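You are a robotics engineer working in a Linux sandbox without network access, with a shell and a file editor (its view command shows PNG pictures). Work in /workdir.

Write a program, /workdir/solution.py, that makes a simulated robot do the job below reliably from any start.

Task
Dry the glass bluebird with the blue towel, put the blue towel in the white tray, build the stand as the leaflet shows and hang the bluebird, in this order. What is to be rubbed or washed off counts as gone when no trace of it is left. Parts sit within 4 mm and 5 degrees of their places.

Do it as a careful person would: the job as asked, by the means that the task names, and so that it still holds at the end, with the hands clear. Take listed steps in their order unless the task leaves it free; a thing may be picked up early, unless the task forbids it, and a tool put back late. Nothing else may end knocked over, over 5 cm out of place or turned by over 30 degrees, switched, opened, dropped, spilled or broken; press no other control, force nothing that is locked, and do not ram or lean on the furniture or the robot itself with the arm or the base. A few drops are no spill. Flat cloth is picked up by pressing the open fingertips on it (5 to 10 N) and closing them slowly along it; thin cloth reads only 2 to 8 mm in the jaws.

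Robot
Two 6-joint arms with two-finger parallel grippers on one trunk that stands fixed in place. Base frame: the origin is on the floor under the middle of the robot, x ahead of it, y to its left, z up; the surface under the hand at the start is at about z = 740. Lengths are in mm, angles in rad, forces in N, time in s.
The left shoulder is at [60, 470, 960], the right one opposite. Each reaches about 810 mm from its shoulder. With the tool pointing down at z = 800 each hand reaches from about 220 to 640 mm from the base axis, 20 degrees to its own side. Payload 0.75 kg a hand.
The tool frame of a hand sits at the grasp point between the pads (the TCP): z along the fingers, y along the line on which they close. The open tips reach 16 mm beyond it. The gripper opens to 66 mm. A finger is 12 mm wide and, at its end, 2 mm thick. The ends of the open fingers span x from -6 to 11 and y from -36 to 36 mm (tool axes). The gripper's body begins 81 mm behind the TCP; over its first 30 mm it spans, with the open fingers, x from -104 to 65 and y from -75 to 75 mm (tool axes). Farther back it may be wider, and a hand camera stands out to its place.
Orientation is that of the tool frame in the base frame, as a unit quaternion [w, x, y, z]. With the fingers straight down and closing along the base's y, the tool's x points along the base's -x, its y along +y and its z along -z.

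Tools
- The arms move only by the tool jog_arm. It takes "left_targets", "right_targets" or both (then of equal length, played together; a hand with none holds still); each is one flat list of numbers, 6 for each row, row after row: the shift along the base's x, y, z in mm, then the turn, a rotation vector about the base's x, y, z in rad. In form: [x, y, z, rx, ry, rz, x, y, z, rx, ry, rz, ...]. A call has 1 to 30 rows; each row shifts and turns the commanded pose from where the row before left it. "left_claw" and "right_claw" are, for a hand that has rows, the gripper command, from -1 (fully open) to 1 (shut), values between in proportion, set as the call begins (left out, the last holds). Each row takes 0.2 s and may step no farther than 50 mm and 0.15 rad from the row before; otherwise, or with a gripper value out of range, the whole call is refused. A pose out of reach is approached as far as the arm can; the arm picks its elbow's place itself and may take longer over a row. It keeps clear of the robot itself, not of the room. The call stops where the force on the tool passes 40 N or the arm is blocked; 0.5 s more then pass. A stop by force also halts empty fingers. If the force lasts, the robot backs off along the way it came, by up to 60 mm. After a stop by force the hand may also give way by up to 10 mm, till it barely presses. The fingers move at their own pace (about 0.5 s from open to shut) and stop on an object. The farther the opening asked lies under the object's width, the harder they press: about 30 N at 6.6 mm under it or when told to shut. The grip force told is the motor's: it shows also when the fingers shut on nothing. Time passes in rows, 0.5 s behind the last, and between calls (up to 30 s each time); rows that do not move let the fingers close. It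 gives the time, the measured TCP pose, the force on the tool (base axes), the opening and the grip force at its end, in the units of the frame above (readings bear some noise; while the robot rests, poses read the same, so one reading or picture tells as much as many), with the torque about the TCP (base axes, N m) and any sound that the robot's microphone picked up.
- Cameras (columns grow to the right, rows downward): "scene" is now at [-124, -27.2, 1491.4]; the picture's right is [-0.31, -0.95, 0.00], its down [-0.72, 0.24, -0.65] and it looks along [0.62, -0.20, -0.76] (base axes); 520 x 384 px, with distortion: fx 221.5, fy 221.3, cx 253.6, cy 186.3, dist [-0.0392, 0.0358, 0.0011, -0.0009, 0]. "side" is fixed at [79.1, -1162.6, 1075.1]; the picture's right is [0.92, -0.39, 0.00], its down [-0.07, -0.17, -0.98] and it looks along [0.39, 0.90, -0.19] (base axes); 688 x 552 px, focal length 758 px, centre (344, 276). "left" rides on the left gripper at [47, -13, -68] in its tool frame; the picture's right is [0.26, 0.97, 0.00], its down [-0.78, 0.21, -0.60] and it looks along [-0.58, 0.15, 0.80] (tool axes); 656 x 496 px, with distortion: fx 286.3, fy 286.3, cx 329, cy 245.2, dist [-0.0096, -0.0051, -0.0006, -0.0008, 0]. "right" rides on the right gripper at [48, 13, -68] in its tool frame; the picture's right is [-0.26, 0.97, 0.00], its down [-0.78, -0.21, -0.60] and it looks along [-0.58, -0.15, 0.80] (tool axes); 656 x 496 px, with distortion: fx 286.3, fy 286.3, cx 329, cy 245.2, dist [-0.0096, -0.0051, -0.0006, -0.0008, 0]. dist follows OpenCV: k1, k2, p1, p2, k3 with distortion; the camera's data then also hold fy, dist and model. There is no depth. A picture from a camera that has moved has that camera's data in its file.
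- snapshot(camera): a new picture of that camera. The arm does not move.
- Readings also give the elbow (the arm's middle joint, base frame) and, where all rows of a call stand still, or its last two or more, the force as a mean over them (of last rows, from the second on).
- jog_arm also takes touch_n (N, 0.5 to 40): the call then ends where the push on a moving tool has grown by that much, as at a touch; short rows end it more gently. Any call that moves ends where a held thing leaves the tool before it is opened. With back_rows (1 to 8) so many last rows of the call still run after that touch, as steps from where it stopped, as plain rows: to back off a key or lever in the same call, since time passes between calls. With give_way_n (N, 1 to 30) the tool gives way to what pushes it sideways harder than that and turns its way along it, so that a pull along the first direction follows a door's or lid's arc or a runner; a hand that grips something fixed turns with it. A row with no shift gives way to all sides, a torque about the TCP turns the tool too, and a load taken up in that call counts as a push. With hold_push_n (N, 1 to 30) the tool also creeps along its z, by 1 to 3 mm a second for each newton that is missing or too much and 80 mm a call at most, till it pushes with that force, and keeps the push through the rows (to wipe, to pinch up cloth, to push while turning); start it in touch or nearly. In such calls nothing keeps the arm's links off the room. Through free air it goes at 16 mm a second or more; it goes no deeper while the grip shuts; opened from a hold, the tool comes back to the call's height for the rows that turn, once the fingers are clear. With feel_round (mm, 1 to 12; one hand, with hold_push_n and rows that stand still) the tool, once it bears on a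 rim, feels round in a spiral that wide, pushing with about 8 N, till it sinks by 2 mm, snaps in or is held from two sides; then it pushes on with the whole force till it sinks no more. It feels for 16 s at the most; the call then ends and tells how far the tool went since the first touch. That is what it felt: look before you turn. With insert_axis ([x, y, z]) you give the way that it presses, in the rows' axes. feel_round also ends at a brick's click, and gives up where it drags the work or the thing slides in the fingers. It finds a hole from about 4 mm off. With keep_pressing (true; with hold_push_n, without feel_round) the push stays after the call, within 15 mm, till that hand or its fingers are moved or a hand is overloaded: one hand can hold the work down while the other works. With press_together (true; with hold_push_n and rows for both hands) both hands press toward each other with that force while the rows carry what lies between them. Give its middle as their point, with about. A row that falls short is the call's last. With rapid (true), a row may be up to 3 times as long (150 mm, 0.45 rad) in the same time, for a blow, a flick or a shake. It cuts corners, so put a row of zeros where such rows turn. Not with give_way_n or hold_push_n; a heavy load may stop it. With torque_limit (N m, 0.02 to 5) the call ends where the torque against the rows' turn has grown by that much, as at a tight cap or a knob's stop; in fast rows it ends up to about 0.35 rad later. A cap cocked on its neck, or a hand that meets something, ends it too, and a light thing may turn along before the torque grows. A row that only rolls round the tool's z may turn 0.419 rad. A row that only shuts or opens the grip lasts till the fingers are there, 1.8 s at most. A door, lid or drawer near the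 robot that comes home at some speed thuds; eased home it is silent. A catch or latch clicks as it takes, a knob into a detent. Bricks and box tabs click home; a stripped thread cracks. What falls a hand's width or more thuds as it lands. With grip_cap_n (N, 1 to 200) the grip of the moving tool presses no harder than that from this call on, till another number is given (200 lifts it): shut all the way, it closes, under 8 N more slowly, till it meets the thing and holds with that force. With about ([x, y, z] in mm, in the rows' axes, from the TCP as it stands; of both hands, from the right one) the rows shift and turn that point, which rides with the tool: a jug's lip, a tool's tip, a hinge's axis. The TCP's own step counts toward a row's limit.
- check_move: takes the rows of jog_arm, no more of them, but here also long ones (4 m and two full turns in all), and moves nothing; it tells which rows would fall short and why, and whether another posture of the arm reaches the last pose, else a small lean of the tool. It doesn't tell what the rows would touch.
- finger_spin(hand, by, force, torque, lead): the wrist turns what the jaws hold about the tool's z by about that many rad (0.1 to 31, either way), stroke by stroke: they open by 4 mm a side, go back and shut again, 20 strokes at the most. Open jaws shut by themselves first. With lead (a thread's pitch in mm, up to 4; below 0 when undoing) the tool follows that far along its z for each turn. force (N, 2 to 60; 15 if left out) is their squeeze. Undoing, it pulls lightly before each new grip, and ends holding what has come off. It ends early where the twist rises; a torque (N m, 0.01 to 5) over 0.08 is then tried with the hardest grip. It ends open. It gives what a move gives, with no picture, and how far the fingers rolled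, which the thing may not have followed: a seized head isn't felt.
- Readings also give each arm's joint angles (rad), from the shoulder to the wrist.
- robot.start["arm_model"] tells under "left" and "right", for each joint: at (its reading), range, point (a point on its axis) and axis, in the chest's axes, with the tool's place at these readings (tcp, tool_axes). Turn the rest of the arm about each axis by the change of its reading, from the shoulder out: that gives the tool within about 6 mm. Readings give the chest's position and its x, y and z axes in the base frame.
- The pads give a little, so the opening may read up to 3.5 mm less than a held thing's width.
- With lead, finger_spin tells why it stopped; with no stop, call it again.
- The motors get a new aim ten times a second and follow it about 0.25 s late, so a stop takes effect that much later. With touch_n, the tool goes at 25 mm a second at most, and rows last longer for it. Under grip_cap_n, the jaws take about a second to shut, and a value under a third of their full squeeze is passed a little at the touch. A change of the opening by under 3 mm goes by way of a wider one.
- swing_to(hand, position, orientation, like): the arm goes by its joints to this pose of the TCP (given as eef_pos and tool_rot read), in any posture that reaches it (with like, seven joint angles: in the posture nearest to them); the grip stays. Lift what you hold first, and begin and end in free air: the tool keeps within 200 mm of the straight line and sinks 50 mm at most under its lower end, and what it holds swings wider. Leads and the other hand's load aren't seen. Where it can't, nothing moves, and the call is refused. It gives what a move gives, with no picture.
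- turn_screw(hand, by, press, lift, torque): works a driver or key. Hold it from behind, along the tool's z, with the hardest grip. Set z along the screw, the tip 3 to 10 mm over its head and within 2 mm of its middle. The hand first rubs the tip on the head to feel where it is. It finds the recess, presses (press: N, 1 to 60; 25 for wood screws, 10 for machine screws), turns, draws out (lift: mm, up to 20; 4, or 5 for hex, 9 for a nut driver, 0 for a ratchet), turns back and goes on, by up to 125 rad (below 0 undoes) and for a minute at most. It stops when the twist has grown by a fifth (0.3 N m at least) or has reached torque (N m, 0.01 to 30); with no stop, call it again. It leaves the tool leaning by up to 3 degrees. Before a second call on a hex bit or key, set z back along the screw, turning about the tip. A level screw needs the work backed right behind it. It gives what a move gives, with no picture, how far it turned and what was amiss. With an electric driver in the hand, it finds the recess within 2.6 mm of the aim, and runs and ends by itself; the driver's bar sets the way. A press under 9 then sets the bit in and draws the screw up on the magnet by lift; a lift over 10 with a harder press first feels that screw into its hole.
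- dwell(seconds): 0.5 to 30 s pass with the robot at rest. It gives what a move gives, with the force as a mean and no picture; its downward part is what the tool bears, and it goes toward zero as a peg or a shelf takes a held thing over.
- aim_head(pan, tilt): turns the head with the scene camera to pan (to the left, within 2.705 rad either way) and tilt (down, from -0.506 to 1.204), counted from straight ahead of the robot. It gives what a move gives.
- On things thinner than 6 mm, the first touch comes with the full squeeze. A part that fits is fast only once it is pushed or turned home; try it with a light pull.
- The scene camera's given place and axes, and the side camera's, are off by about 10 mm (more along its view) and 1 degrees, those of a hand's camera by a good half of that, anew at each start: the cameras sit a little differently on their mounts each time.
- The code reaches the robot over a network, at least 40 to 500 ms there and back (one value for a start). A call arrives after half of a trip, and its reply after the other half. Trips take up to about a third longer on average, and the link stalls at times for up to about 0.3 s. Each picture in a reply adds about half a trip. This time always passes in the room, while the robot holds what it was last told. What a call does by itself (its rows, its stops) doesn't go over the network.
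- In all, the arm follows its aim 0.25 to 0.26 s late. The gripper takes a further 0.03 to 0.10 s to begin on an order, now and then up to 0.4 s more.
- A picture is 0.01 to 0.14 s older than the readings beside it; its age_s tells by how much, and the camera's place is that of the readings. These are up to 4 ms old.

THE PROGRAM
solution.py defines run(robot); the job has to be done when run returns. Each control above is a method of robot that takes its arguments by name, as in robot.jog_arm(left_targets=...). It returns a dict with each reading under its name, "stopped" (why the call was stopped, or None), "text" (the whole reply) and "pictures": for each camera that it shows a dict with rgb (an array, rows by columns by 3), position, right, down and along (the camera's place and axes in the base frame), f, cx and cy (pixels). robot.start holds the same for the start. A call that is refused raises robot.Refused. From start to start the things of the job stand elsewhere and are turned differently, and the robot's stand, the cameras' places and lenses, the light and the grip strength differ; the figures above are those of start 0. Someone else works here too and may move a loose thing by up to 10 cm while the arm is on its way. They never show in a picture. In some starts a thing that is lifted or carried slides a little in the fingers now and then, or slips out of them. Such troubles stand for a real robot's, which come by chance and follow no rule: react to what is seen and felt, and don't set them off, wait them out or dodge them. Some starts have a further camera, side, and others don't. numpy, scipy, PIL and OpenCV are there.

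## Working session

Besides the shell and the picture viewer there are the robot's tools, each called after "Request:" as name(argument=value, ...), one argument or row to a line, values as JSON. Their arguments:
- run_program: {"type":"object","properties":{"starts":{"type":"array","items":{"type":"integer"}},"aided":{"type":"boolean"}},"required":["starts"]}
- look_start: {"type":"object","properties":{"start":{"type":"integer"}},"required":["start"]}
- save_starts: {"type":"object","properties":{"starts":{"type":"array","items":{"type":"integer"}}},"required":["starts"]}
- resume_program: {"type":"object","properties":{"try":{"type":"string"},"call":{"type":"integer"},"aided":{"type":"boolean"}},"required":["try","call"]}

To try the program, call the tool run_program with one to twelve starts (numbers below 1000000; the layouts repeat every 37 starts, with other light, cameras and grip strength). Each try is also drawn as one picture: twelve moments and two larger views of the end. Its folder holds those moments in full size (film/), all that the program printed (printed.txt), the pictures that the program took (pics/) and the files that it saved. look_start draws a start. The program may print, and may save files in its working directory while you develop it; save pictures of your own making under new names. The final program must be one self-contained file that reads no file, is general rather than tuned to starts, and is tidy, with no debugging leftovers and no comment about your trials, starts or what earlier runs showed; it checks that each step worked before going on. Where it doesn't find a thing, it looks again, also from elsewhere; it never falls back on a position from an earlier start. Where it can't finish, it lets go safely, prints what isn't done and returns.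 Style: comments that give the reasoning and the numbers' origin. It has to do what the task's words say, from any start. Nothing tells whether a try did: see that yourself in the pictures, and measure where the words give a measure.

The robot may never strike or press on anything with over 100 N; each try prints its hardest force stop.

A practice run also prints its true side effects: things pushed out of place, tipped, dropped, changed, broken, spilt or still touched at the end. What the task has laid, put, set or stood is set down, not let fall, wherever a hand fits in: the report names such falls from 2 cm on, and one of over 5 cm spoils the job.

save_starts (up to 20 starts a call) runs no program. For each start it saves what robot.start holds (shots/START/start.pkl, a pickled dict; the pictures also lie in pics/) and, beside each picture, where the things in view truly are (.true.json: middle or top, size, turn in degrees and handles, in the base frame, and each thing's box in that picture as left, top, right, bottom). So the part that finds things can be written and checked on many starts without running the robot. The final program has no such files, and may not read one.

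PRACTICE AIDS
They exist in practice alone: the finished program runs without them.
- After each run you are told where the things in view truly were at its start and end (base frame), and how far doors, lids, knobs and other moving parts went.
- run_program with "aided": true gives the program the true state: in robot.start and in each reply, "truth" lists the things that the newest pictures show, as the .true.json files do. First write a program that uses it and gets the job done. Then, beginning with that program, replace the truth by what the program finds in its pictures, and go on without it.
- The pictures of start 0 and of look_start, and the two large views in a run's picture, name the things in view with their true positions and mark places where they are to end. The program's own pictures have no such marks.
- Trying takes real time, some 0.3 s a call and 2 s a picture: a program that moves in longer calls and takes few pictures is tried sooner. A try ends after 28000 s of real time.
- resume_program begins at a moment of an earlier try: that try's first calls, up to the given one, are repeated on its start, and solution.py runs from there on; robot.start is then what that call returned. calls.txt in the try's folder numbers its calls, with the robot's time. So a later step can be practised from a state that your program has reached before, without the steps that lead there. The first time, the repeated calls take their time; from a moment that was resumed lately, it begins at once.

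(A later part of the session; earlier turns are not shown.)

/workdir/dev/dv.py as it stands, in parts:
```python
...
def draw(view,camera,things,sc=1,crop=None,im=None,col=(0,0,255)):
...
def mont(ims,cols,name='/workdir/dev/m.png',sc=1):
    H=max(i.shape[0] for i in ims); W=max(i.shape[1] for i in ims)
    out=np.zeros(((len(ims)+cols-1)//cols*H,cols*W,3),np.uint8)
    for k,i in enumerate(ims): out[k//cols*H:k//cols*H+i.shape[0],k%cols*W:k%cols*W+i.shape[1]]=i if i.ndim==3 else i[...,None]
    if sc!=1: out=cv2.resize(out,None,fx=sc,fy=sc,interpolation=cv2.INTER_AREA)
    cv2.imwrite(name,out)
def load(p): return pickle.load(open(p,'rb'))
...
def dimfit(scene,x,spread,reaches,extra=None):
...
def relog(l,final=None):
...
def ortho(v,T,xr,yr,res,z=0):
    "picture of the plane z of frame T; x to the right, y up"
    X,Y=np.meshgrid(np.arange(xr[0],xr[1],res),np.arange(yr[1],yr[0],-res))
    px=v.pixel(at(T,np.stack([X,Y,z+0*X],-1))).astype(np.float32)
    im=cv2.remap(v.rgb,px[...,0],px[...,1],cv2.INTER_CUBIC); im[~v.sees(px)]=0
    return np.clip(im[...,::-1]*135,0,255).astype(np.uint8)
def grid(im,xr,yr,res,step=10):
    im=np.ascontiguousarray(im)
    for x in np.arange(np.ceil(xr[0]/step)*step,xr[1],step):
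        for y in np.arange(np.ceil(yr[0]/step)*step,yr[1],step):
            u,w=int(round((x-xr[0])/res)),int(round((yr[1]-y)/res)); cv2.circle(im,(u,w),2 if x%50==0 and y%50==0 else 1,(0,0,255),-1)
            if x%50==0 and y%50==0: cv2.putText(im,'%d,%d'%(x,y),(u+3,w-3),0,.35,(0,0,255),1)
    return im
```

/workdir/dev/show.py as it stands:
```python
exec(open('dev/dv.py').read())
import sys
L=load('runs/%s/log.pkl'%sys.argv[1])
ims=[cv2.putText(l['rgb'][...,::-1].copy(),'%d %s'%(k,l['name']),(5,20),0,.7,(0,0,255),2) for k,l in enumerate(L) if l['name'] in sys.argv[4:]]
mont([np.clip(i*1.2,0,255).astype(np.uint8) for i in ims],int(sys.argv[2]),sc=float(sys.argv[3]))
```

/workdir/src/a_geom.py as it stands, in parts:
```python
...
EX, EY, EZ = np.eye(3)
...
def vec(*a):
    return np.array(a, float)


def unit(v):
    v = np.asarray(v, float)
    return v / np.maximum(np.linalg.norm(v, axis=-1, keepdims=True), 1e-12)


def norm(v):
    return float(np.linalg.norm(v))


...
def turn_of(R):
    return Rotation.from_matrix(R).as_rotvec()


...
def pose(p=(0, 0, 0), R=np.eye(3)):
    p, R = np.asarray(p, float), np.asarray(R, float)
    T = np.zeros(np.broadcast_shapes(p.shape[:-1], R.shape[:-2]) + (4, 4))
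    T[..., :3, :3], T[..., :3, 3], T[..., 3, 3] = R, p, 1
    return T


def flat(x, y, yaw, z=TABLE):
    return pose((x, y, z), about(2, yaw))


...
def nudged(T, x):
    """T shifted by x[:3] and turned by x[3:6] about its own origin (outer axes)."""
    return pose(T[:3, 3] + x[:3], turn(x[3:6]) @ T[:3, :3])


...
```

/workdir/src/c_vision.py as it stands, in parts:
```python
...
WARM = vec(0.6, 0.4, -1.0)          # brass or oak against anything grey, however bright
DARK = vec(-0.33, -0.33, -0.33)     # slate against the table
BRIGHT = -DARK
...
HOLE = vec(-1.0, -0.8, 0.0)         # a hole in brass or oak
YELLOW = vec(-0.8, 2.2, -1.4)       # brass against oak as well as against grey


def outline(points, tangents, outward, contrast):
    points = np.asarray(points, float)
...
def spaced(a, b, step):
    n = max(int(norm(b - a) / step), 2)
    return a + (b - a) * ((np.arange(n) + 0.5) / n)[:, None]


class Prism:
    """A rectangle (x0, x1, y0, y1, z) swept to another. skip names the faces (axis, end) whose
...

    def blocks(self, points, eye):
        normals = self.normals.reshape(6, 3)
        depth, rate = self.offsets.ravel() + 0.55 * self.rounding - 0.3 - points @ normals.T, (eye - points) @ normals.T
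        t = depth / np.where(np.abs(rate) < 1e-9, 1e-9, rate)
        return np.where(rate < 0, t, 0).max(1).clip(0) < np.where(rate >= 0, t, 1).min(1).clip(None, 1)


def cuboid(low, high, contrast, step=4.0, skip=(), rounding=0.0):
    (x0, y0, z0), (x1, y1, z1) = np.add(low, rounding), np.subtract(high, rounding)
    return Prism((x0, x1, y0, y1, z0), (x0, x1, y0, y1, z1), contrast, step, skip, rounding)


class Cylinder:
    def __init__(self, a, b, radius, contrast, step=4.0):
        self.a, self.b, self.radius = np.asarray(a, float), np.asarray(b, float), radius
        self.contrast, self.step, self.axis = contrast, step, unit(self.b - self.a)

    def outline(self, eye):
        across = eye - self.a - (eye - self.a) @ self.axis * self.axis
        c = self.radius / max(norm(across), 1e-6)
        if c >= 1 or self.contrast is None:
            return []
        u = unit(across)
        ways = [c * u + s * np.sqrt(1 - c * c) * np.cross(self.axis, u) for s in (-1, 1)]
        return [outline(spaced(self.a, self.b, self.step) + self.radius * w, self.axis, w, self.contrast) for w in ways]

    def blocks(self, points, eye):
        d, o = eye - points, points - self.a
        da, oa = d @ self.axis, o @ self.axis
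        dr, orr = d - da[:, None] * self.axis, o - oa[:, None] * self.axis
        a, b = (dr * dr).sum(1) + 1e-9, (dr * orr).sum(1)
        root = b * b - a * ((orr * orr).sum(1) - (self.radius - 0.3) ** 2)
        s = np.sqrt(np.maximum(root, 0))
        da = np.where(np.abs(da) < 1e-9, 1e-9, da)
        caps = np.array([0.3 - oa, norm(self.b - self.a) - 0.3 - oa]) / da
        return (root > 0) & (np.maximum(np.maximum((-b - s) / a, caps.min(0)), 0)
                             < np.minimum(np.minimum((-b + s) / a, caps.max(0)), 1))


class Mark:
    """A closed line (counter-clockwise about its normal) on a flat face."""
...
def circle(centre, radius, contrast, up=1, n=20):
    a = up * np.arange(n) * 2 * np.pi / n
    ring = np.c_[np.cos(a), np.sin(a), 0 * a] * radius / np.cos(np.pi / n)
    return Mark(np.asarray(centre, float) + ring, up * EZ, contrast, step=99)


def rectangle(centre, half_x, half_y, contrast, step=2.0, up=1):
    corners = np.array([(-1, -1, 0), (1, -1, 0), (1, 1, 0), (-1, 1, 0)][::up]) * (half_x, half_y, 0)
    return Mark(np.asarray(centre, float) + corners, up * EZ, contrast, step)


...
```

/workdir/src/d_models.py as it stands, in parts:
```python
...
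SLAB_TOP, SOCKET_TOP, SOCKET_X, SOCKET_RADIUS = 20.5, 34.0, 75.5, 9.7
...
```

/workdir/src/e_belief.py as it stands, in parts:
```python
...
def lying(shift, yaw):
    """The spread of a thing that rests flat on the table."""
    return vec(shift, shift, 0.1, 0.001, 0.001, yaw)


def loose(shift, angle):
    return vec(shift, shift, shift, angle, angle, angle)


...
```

View /workdir/dev/m.png

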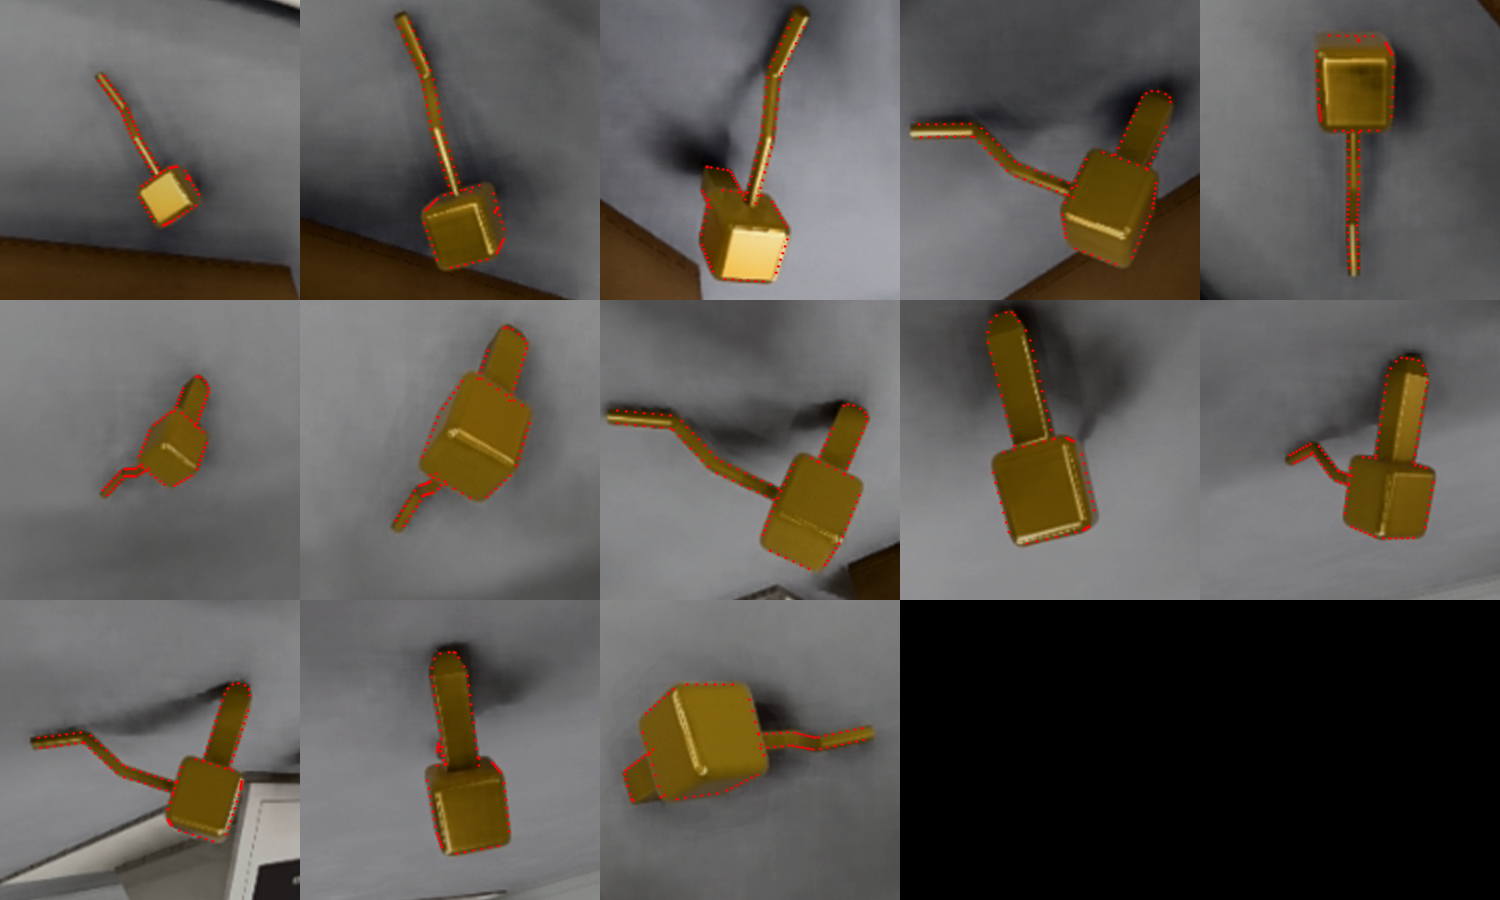

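```bash
cd /workdir && python3 dev/show.py 009_start12 3 0.85 bar rods tray
```

```text
(no output)
```

View /workdir/dev/m.png

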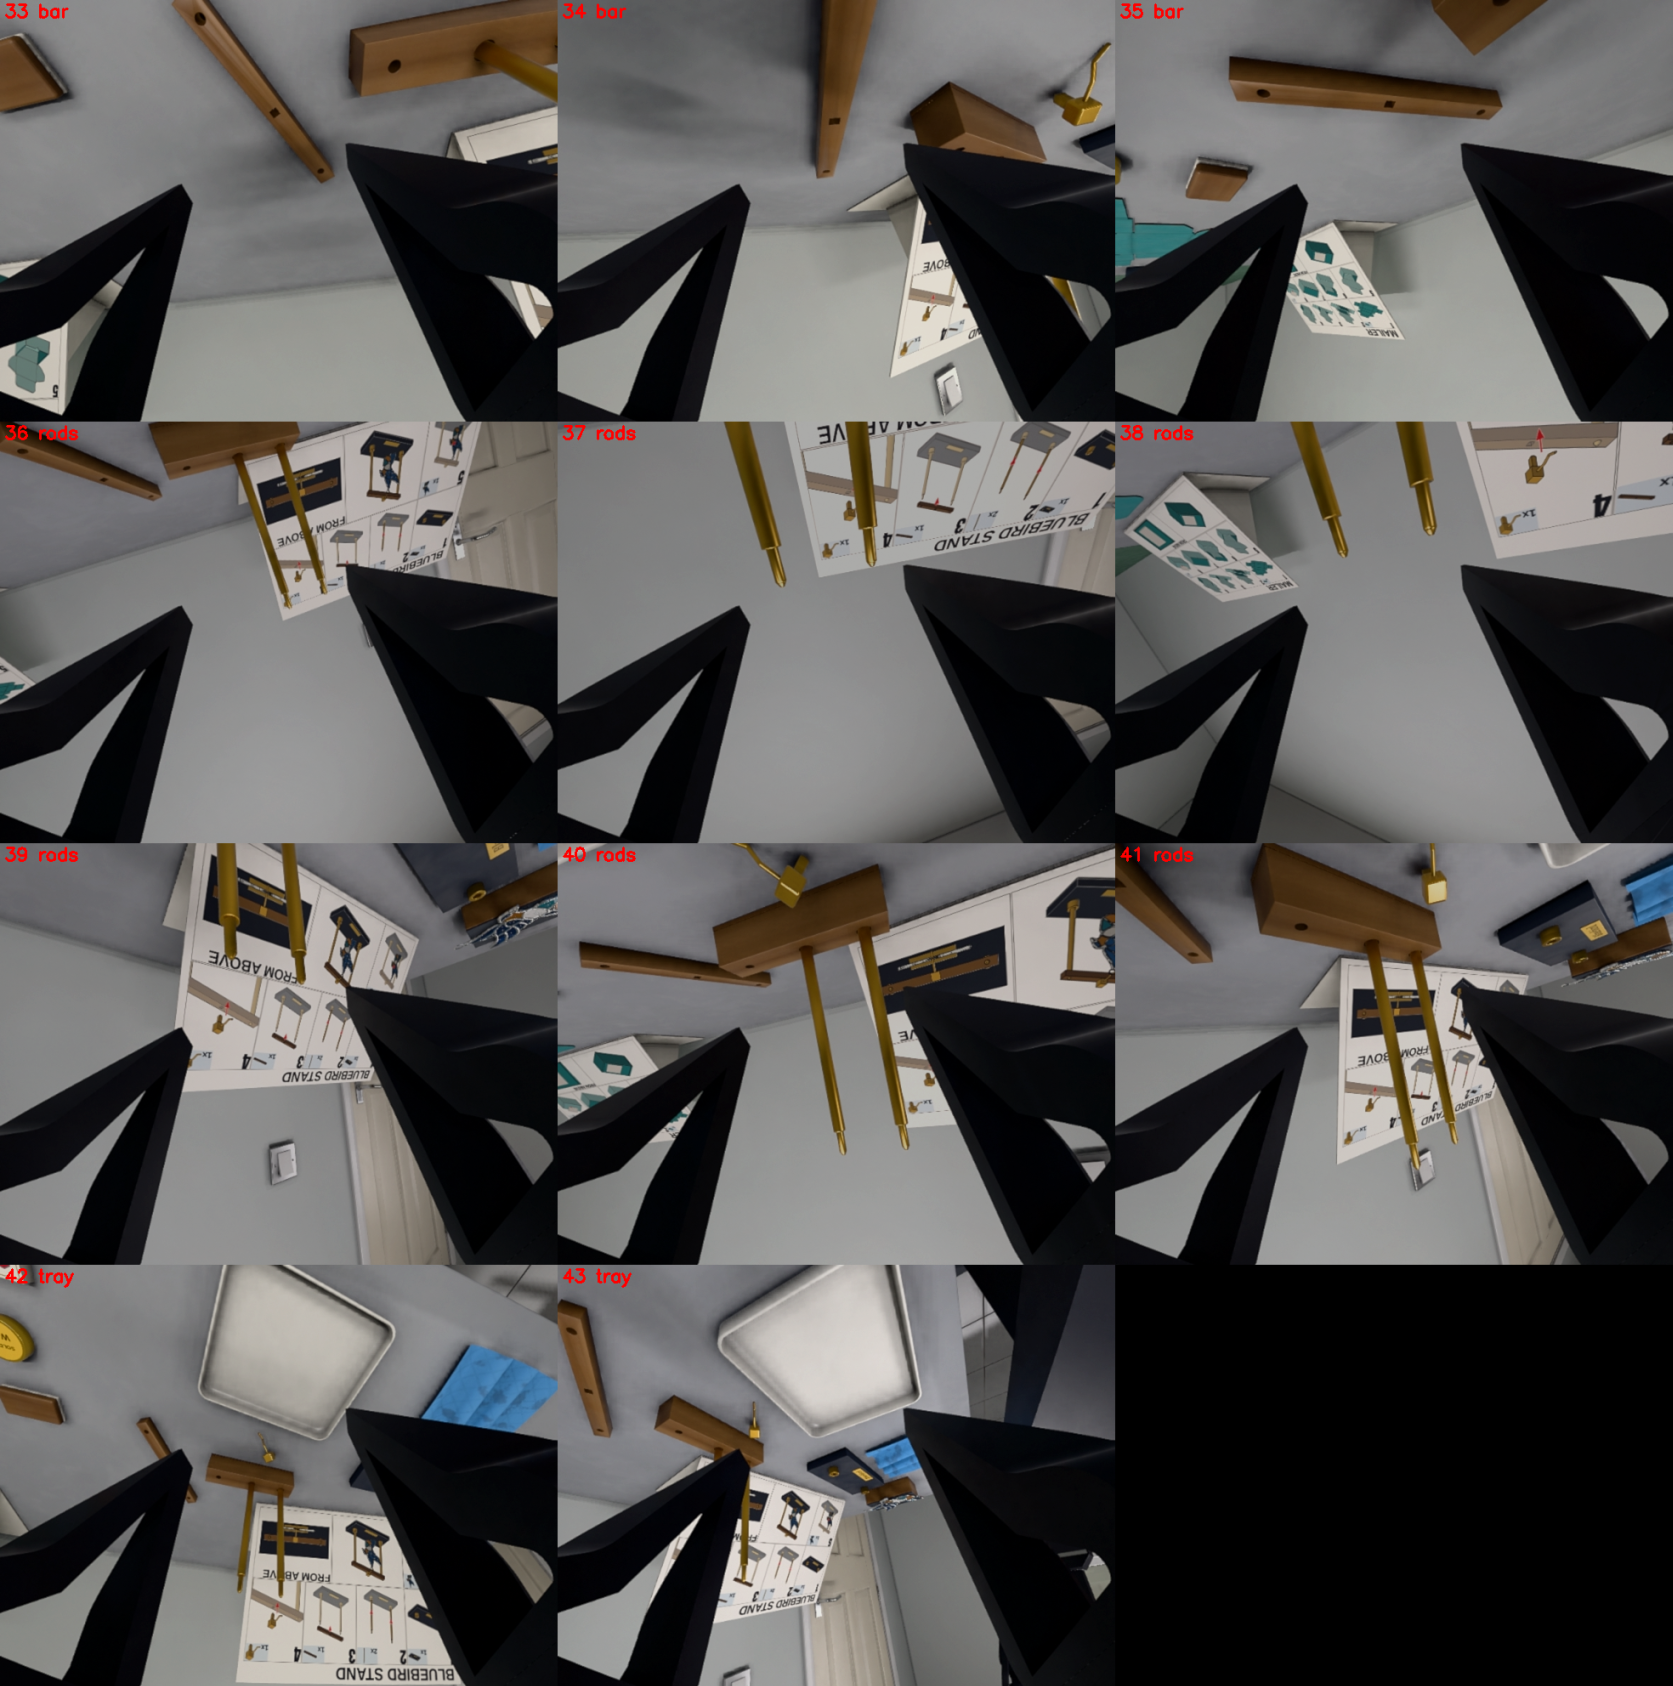

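```bash
cd /workdir && python3 - <<'E'
s=open('src/c_vision.py').read()
a=s.index("class Cylinder:"); b=s.index("    def blocks(self, points, eye):\n        d, o = eye")
s=s[:a]+'''class Cylinder:
    """From a to b; with tip it tapers to that radius. With rim, the edge of its end at b counts."""

    def __init__(self, a, b, radius, contrast, step=4.0, tip=None, rim=False):
        self.a, self.b = np.asarray(a, float), np.asarray(b, float)
        self.radii, self.rim = (radius, radius if tip is None else tip), rim
        self.radius, self.contrast, self.step, self.axis = min(self.radii), contrast, step, unit(self.b - self.a)

    def outline(self, eye):
        along, length = (eye - self.a) @ self.axis, norm(self.b - self.a)
        across = eye - self.a - along * self.axis
        c = (self.radii[0] + (self.radii[1] - self.radii[0]) * along / length) / max(norm(across), 1e-6)
        if abs(c) >= 1 or self.contrast is None:
            return []
        u = unit(across)
        v, parts = np.cross(self.axis, u), []
        for w in (c * u + s * np.sqrt(1 - c * c) * v for s in (-1, 1)):
            p, q = self.a + self.radii[0] * w, self.b + self.radii[1] * w
            parts.append(outline(spaced(p, q, self.step), unit(q - p), w, self.contrast))
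        if self.rim:
            turns = vec(-1.1, -0.8, -0.3, 0.3, 0.8, 1.1)[:, None]
            w = np.cos(turns) * (-u if along > length else u) + np.sin(turns) * v
            parts.append(outline(self.b + self.radii[1] * w, np.cross(self.axis, w), unit(w + self.axis), self.contrast))
        return parts

'''+s[b:]
open('src/c_vision.py','w').write(s)
E
cat >> dev/dv.py <<'E'
def measure(model,d0,dsp,sets,reaches=(10,8,6),show=None,cam=(.7,.003)):
    "sets: list of (list of (pose,spread)), views); model(d) -> list of models, one for each pose"
    nd=len(d0); nv=sum(len(s[1]) for s in sets); nt=sum(len(s[0]) for s in sets)
    def scene(x):
        ms=model(x[:nd]); out=[]; k=nd+6*nt; j=nd
        for Ts,vs in sets:
            th=[]
            for m,(T,_) in zip(ms,Ts): th.append((m,nudged(T,x[j:j+6]))); j+=6
            for v in vs: out.append((v,nudged(v.camera,x[k:k+6]),th)); k+=6
        return out
    x=np.r_[d0,np.zeros(6*nt+6*nv)]
    sp=np.r_[np.array(dsp,float),np.concatenate([s for Ts,_ in sets for _,s in Ts]),np.tile(loose(*cam),nv)]
    dimfit.n=nd
    x,s=dimfit(scene,x,sp,list(reaches)+[5,4,3,2,2])
    print(x[:nd],s[:nd]); S=scene(x); k=0
    for Ts,vs in sets:
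        for m,T in S[k][2]: print(T[:3,3],np.degrees(turn_of(T[:3,:3])))
        k+=len(vs)
    return S
E
cat > dev/t.py <<'E'
exec(open('dev/dv.py').read())
def rods(d):
    r,sh,t,c,tip,x0,x1,hw,hh,hx,hr=d
    rod=[Cylinder((0,0,0),(0,0,sh),r,YELLOW,5,rim=True),Cylinder((0,0,sh),(0,0,c),t,YELLOW,2),Cylinder((0,0,c),(0,0,206),t,YELLOW,1,tip=tip,rim=True)]
    return [rod,rod,[cuboid((x0,-hw,0),(x1,hw,hh),WARM,5,[(2,0)]),circle((hx,0,hh),hr,HOLE,n=10)]]
sets=[];bs=[]
for run,x,y,bar in (('009_start12',545,-230,(571,-416,27)),('009_start5',595,-180,(531,-217,-115)),('009_start4',545,-180,(544,-368,-125))):
    L=load('runs/%s/log.pkl'%run)
    sets.append(([(pose((x,y,744)),vec(1,1,.5,.01,.01,1e-4)),(pose((x,y-50,744)),vec(1,1,.5,.01,.01,1e-4)),(flat(x,y,-np.pi/2),lying(.5,.01))],[relog(l,L[-1])[0] for l in L if l['name']=='rods']))
    bs.append(([(flat(*bar[:2],np.radians(bar[2]),748),lying(1,.02))],[relog(l,L[-1])[0] for l in L if l['name']=='bar']))
S=measure(rods,[4.8,187,3,200,1,-18,143,18,34,125,5],[1,3,1,2,1,5,5,4,4,5,1],sets,cam=(1,.004))
def bar(d):
    l,w,hx,hr,sq=d
    return [[cuboid((-l,-w,-8),(l,w,8),WARM,4),circle((-hx,0,8),hr,HOLE,n=10),circle((hx,0,8),hr,HOLE,n=10),rectangle((0,0,8),sq,sq,HOLE,2)]]
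S2=measure(bar,[90,8,75,3.6,3.4],[2,1,1,1,1],bs)
mont([draw(*S[k],2,c) for k,c in ((1,(200,80,450,220)),(4,(150,0,450,400)),(5,(150,0,450,400)))]+[draw(*S2[2],2,(120,40,470,170))],4)
E
python3 dev/t.py
```

```text
dimfit share 0.8956131924431636 rms 0.340343116095675 n 3123
[  4.4  186.53   2.54 203.55   1.2  -19.08 140.34  15.58  36.69 119.83   5.6 ] [0.02 0.11 0.03 0.21 0.13 0.42 1.12 0.2  0.37 0.66 0.37]
[ 545.33 -230.19  743.99] [-0.08 -0.54 -0.  ]
[ 544.98 -280.46  744.15] [-0.19 -0.33 -0.  ]
[ 545.04 -229.75  740.  ] [ -0.01  -0.01 -89.69]
[ 595.61 -180.58  743.82] [ 0.04 -0.35  0.  ]
[ 595.66 -230.41  743.87] [ 0.04 -0.23  0.  ]
[ 595.31 -180.09  740.02] [ -0.    -0.   -89.84]
[ 545.11 -180.47  744.05] [ 0.12 -0.53  0.  ]
[ 544.91 -230.6   744.05] [ 0.11 -0.55 -0.  ]
[ 544.89 -180.07  739.98] [  0.     0.   -90.11]
dimfit share 0.8867082961641392 rms 0.3287319758448702 n 1121
[90.43  7.66 75.64  3.26  3.26] [0.19 0.04 0.17 0.07 0.08]
[ 572.81 -415.62  748.05] [ 0.   -0.02 26.78]
[ 532.87 -217.96  747.99] [   0.02    0.01 -114.8 ]
[ 544.67 -369.33  747.99] [   0.02    0.01 -125.3 ]
```

View /workdir/dev/m.png

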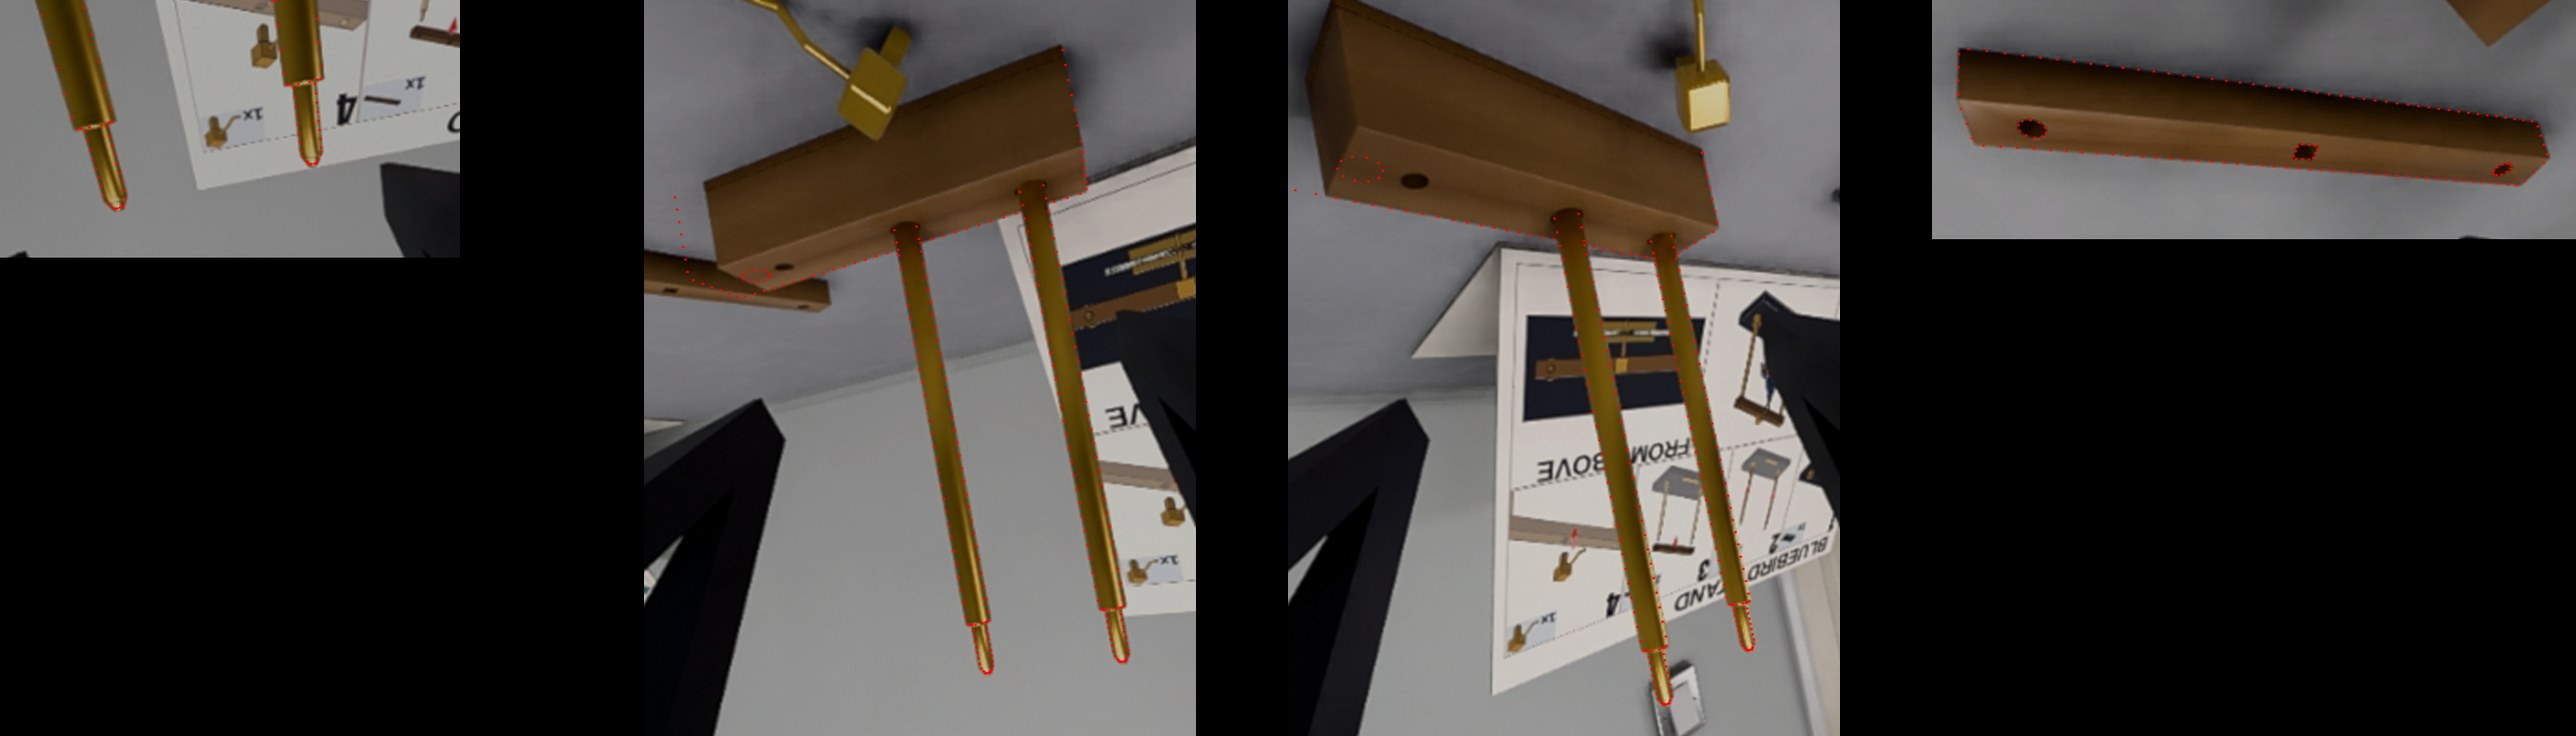

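```bash
cd /workdir && cat > dev/t.py <<'E'
exec(open('dev/dv.py').read())
xr,yr,res=(-62,62),(-90,90),.25
ims=[]
for run,p in (('009_start12',(441,170)),('009_start4',(441,220)),('009_start5',(491,220))):
    L=load('runs/%s/log.pkl'%run); T=flat(*p,-np.pi/2,785)
    for k in (14,15,18,20,21,22):
        v,b=relog(L[k],L[-1]); ims.append(ortho(v,T,xr,yr,res,3.5))
def feat(im):
    f=im.astype(np.float32); return cv2.GaussianBlur(f.max(2)-f.min(2),(0,0),2)
ref=ims[3]; Ws=[]
for it in range(2):
  out=[];Ws=[]
  for im in ims:
    m=cv2.erode(((im.max(2)>0)&(ref.max(2)>0)).astype(np.uint8),np.ones((21,21),np.uint8)); W=np.eye(2,3,dtype=np.float32)
    try: c,W=cv2.findTransformECC(feat(ref),feat(im),W,cv2.MOTION_AFFINE,(3,100,1e-5),m,5)
    except Exception as e: continue
    if c<.8: continue
    Ws.append(W); w=cv2.warpAffine(im,W,im.shape[1::-1],flags=cv2.INTER_LINEAR+cv2.WARP_INVERSE_MAP).astype(np.float32)
    w[cv2.erode((w.max(2)>0).astype(np.uint8),np.ones((7,7),np.uint8))==0]=np.nan; out.append(w)
  ref=np.nan_to_num(np.nanmedian(out,0)).astype(np.uint8)
  ref=cv2.warpAffine(ref,np.median(Ws,0),ref.shape[1::-1])
print(len(out),np.median(Ws,0),np.std(Ws,0))
cv2.imwrite('dev/bird.png',ref)
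f=ref.astype(np.float32)/135; B,G,R=f[...,0],f[...,1],f[...,2]
sat=(f.max(2)-f.min(2))/(f.max(2)+.05)
m=cv2.morphologyEx((sat>.52).astype(np.uint8),cv2.MORPH_OPEN,np.ones((5,5),np.uint8))
cs,_=cv2.findContours(m,cv2.RETR_EXTERNAL,cv2.CHAIN_APPROX_NONE)
im=cv2.resize(ref,None,fx=1.5,fy=1.5)
for c in cs:
    if cv2.contourArea(c)*res*res<40: continue
    mm=np.zeros(m.shape,np.uint8); cv2.drawContours(mm,[c],0,1,-1); mm=cv2.morphologyEx(mm,cv2.MORPH_CLOSE,cv2.getStructuringElement(2,(15,15)))
    c=cv2.findContours(cv2.dilate(mm,np.ones((3,3),np.uint8)),0,1)[0][0]
    a=cv2.approxPolyDP(c,2.6,True)[:,0]; P=np.c_[xr[0]+a[:,0]*res,yr[1]-a[:,1]*res]
    print(np.median(f[mm>0],0)[::-1].round(1),' '.join('%g,%g'%tuple(np.round(p*2)/2) for p in P))
    cv2.polylines(im,[(a*1.5).astype(np.int32)],True,(0,255,0),1)
mont([grid(cv2.resize(ref,None,fx=1.5,fy=1.5),xr,yr,res/1.5),im],2)
E
python3 dev/t.py 2>&1 | grep -v Warn
```

```text
  ref=np.nan_to_num(np.nanmedian(out,0)).astype(np.uint8)
18 [[ 1.   -0.   -0.28]
 [-0.    1.    2.61]] [[0.01 0.   2.04]
 [0.   0.01 6.22]]
[0.  0.2 0.5] -1.5,-47 -3,-47 -6,-51 -9,-59 -9,-67 -8,-73 -7,-74.5 -3,-74 -0,-70 -1,-64 -2,-63 -1,-61 -2.5,-51.5
[1.2 0.7 0.1] 2,-46 2,-60 6.5,-63 10,-64 16.5,-64 24.5,-60.5 30,-57 29,-55 18,-46 14,-45 2,-45
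[0.  0.2 0.4] -2.5,-34 -6,-35 -7,-40 -9.5,-41 -15,-51 -16,-57 -18,-58 -20,-62 -22.5,-72 -22,-79 -17,-78 -13,-74 -12,-55.5 -8,-48 -1.5,-42
[0.  0.8 0.8] 30,-25 23,-31.5 13.5,-37 13,-39 20,-45.5 30,-52 32,-52 33.5,-44.5 34,-30 32,-26
[0.1 0.2 0.4] 0,0 -8,-2 -10,-3.5 -15,-4 -14.5,-7 -16,-8 -16,-10 -11,-11 -3,-8 -0.5,-6
[0.  0.2 0.4] 21,8 18,9 10.5,8 7,7 4,4 5,-2.5 10,-9 13.5,-8 17,-3.5 20.5,3
[1.  0.6 0. ] 29,12 25.5,9 23,-0.5 18,-7 18,-9 25,-9.5 31,-12.5 33,-12.5 35.5,-8 40,-3.5 41,0 37.5,2 33,10 31,12
[0.  0.2 0.4] -43.5,12 -43,8 -41,5.5 -36,1.5 -31,-0 -22,-0.5 -4,3 -4,5 -6.5,5.5 -13,11.5 -26,10
[0.1 0.3 0.6] 35,14 38.5,5.5 42.5,3.5 45,3.5 45.5,5.5 42,11.5 39.5,14
[0.  0.2 0.4] -13,23 -12.5,20 -8,12 -5.5,9 -0,6.5 2,6.5 7.5,11 17.5,13 17,15 12,21 9,22 4,22 -1,24
[0.  0.2 0.4] -52,32 -51,24 -47,19 -43.5,16 -29,14 -20,14.5 -16,16 -17,21 -18.5,22.5 -30,23
[0.  0.2 0.4] -2.5,62 -4.5,57 -4.5,43 -2.5,38 4.5,27.5 8,27 15,22.5 20.5,17 22,17 22,21 19.5,27 12,38.5 6,46 4,47 -0.5,62
```

View /workdir/dev/m.png

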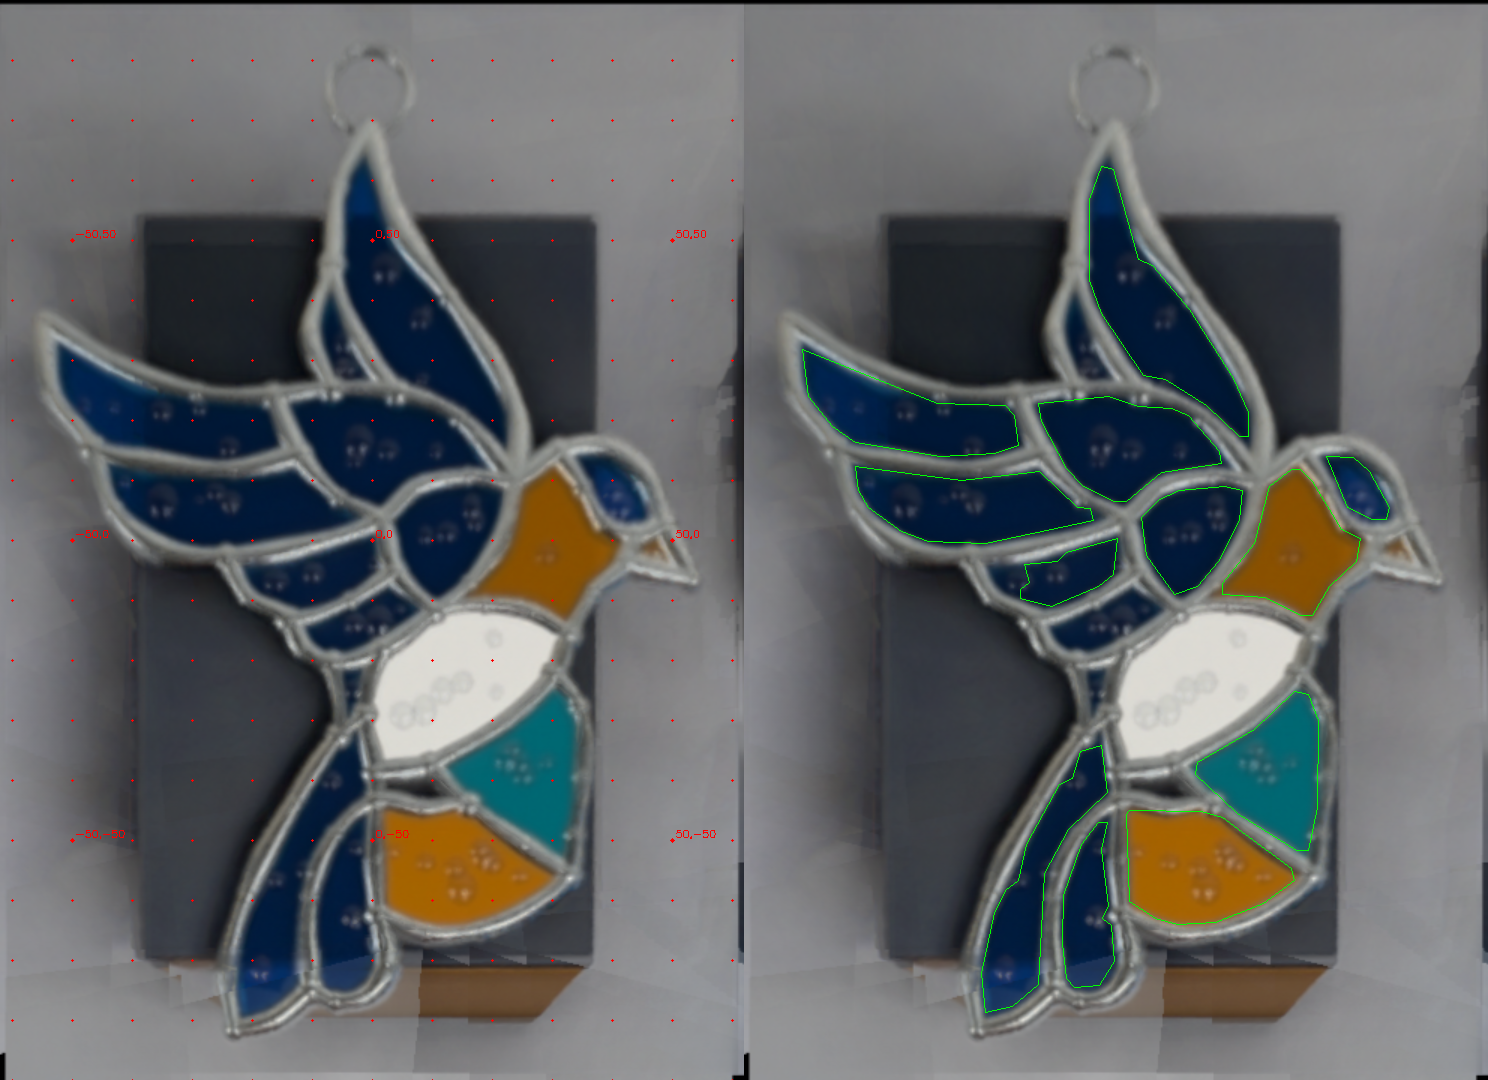

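```bash
cd /workdir && cat >> src/d_models.py <<'E'

# An upright: origin in its foot, z along it. Soft edges make brass look 0.3 mm thinner than it is.
ROD_LENGTH, ROD_SHOULDER = 206.0, 186.5
ROD = [Cylinder((0, 0, 0), (0, 0, ROD_SHOULDER), 4.4, YELLOW, 5.0, rim=True),
       Cylinder((0, 0, ROD_SHOULDER), (0, 0, 203.5), 2.55, YELLOW, 2.0),
       Cylinder((0, 0, 203.5), (0, 0, ROD_LENGTH), 2.55, YELLOW, 1.0, tip=1.2, rim=True)]

# Their holder: origin under the first hole, x along it. The third hole is empty.
HOLDER_TOP, HOLDER_FLOOR, HOLDER_HOLES = 36.0, 4.0, (0.0, 50.0)
HOLDER = [cuboid((-19, -15.6, 0), (128, 15.6, HOLDER_TOP), WARM, 5.0, [(2, 0)]), circle((110, 0, HOLDER_TOP), 3.8, HOLE, n=10)]

# The bar: origin in its middle, x along it, the holes along z. It is the same either way up.
BAR_HALF = 8.0
BAR = [cuboid((-90.2, -7.7, -7.7), (90.2, 7.7, 7.7), WARM)]
for _up in (-1, 1):
    BAR += [circle((x, 0, _up * BAR_HALF), 3.3, HOLE, _up, 10) for x in (-SOCKET_X, SOCKET_X)]
    BAR += [rectangle((0, 0, _up * BAR_HALF), 3.3, 3.3, HOLE, 2.0, _up)]

# The hook: origin under the middle of its cube, the peg toward -z, the wire toward -y.
CUBE, PEG = 14.5, 19.3
WIRE = np.array([(0, -6.7, 6.2), (0, -20, 6.2), (0, -30.3, 1.4), (0, -42, 6.6)])
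HOOK = [cuboid((-6.7, -6.7, 0), (6.7, 6.7, CUBE), YELLOW, 2.0, rounding=1.5),
        cuboid((-2.8, -2.8, 2.8 - PEG), (2.8, 2.8, 0), YELLOW, 2.0, [(2, 0), (2, 1)]),
        Prism((-1.6, 1.6, -1.6, 1.6, -PEG), (-2.8, 2.8, -2.8, 2.8, 2.8 - PEG), YELLOW, 1.5, [(2, 1)])]
HOOK += [Cylinder(a, b, 1.1, YELLOW, 2.0) for a, b in zip(WIRE, WIRE[1:])]

# The bird: origin under its middle as it lies, the ring toward +y, the beak toward +x. The panes
# were traced on a picture rectified to its face, each counter-clockwise.
BIRD_FACE, RING = 3.5, vec(-0.5, 75.0, 2.5)
PANES = [(BLUE, (-1, 64, -4.5, 57, -5, 44, -2.5, 38, 4.5, 27.5, 13, 23.5, 22, 15, 21.5, 23, 12, 38.5, 4, 48)),
         (BLUE, (-52.5, 32.5, -51, 24, -44, 16, -29, 14, -16, 15.5, -18, 23, -30, 23.5, -41, 27)),
         (BLUE, (-44, 12, -42, 6.5, -36, 1.5, -24, -0.5, -3, 3.5, -13, 11.5, -26, 10)),
         (BLUE, (-13.5, 23, -8, 12, 1, 6, 7.5, 11, 19, 13, 12, 21, -1, 24)),
         (BLUE, (21, 8.5, 10.5, 8.5, 4, 4, 5, -2.5, 10, -9.5, 17, -3.5)),
         (BLUE, (-21.5, -3.5, -17, -9, -11, -11, -0.5, -6, 0, 0.5)),
         (BLUE, (-11, -14.5, -6, -18.5, 2, -17, 7.5, -12.5, 3, -8)),
         (BLUE, (-2.5, -33.5, -10, -41.5, -18, -58, -22.5, -72, -22, -79.5, -13, -74, -12, -55.5, -8, -48, -1.5, -42)),
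         (BLUE, (-2, -46, -6, -51, -9, -59, -8, -74, -3, -74, 0, -70, -2, -63)),
         (BLUE, (35, 14, 38.5, 5.5, 45, 3, 44.5, 8, 40, 14)),
         (WARM, (30, 12.5, 25.5, 9, 23, -0.5, 17, -9, 25, -9.5, 32, -13, 35.5, -7, 41, 0, 36, 3.5)),
         (WARM, (2, -45, 2, -60.5, 8, -64, 16.5, -64, 24.5, -60.5, 30.5, -56.5, 17, -45.5)),
         (TEAL, (31, -24.5, 12, -38.5, 32, -53, 33.5, -44.5, 34, -29)),
         (BRIGHT, (0, -28, 2, -37, 10, -36, 21, -30.5, 29.5, -21, 30, -15, 19, -11.5, 11, -13.5, 3, -19))]
PANES = [(contrast, np.c_[np.reshape(xy, (-1, 2)), np.full(len(xy) // 2, BIRD_FACE)]) for contrast, xy in PANES]
BIRD = [Mark(corners, EZ, contrast, 4.0) for contrast, corners in PANES]
E
python3 - <<'E'
s=open('/workdir/src/c_vision.py').read()
s=s.replace("YELLOW = vec(-0.8, 2.2, -1.4)       # brass against oak as well as against grey\n","YELLOW = vec(-0.8, 2.2, -1.4)       # brass against oak as well as against grey\nBLUE = vec(-1.2, 0.0, 0.9)          # dark blue glass against its lead\nTEAL = vec(-1.2, 0.6, 0.6)\n")
open('/workdir/src/c_vision.py','w').write(s)
E
cat > dev/t.py <<'E'
exec(open('dev/dv.py').read())
hs=[];bl=[];tr=[];lf=[]
for run,x,y,tray,leaf in (('009_start12',545,-230,(349,-280,-96),(695,-34,-83)),('009_start5',595,-180,(380,-206,-93),(755,-116,-98)),('009_start4',545,-180,(338,-231,-92),(747,-41,-86))):
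    L=load('runs/%s/log.pkl'%run); V=lambda *n:[relog(l,L[-1])[0] for l in L if l['name'] in n]
    hs.append(([(flat(x,y,-np.pi/2),lying(.3,.01))],V('rods','tray')))
    bl.append(([(flat(x-104,y+400,-np.pi/2),lying(.3,.003)),(flat(x-104,y+400,-np.pi/2,785),lying(.3,.003))],V('bird','birdclose')))
    tr.append(([(flat(*tray[:2],np.radians(tray[2])),lying(.5,.01))],V('tray')))
    lf.append(([(flat(*leaf[:2],np.radians(leaf[2])),lying(.5,.01))],V('tray','rods','bird')))
S1=measure(lambda d:[[cuboid((d[0],-d[2],0),(d[1],d[2],d[3]),WARM,5,[(2,0)]),circle((d[4],0,d[3]),d[5],HOLE,n=10)]],[-19,128,15.6,36,110,3.8],[2,3,1,1,3,1],hs,(6,))
S2=measure(lambda d:[[rectangle(((d[0]+d[1])/2,(d[2]+d[3])/2,45),(d[1]-d[0])/2,(d[3]-d[2])/2,DARK,4)],BIRD],[-38,38,-70,53],[2,2,2,2],bl,(6,))
def rrect(a,b,r,z):
    t=np.linspace(0,np.pi/2,4); return np.vstack([np.c_[sx*(a-r)+r*np.cos(t+k*np.pi/2),sy*(b-r)+r*np.sin(t+k*np.pi/2),z+0*t] for k,(sx,sy) in enumerate(((1,1),(-1,1),(-1,-1),(1,-1)))])
S3=measure(lambda d:[[Mark(rrect(*d),EZ,BRIGHT,6)]],[97,84,14,24],[5,5,4,2],tr,(12,8))
def leaf(d):
    w,y0,z0,y1,z1=d; n=unit(np.cross(EX,vec(0,y1-y0,z1-z0)))
    return [[Mark([(-w,y0,z0),(w,y0,z0),(w,y1,z1),(-w,y1,z1)],n,BRIGHT,10)]]
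S4=measure(leaf,[210,-96,1,35,265],[3,5,2,15,3],lf,(24,16,12,8),cam=(1.5,.005))
mont([draw(*s) for s in (S1[5],S2[1],S3[1],S4[1],S4[10],S4[12])],3,sc=.8)
E
python3 dev/t.py | grep -v '^\[.*\] \[ *-\?0\.'
```

```text
dimfit share 0.9144981412639405 rms 0.20114176016139976 n 807
dimfit share 0.6521975779017554 rms 0.4727230947953213 n 7349
dimfit share 0.99822695035461 rms 0.20936312703530432 n 564
dimfit share 0.9136069114470843 rms 0.15726628765958148 n 3241
```

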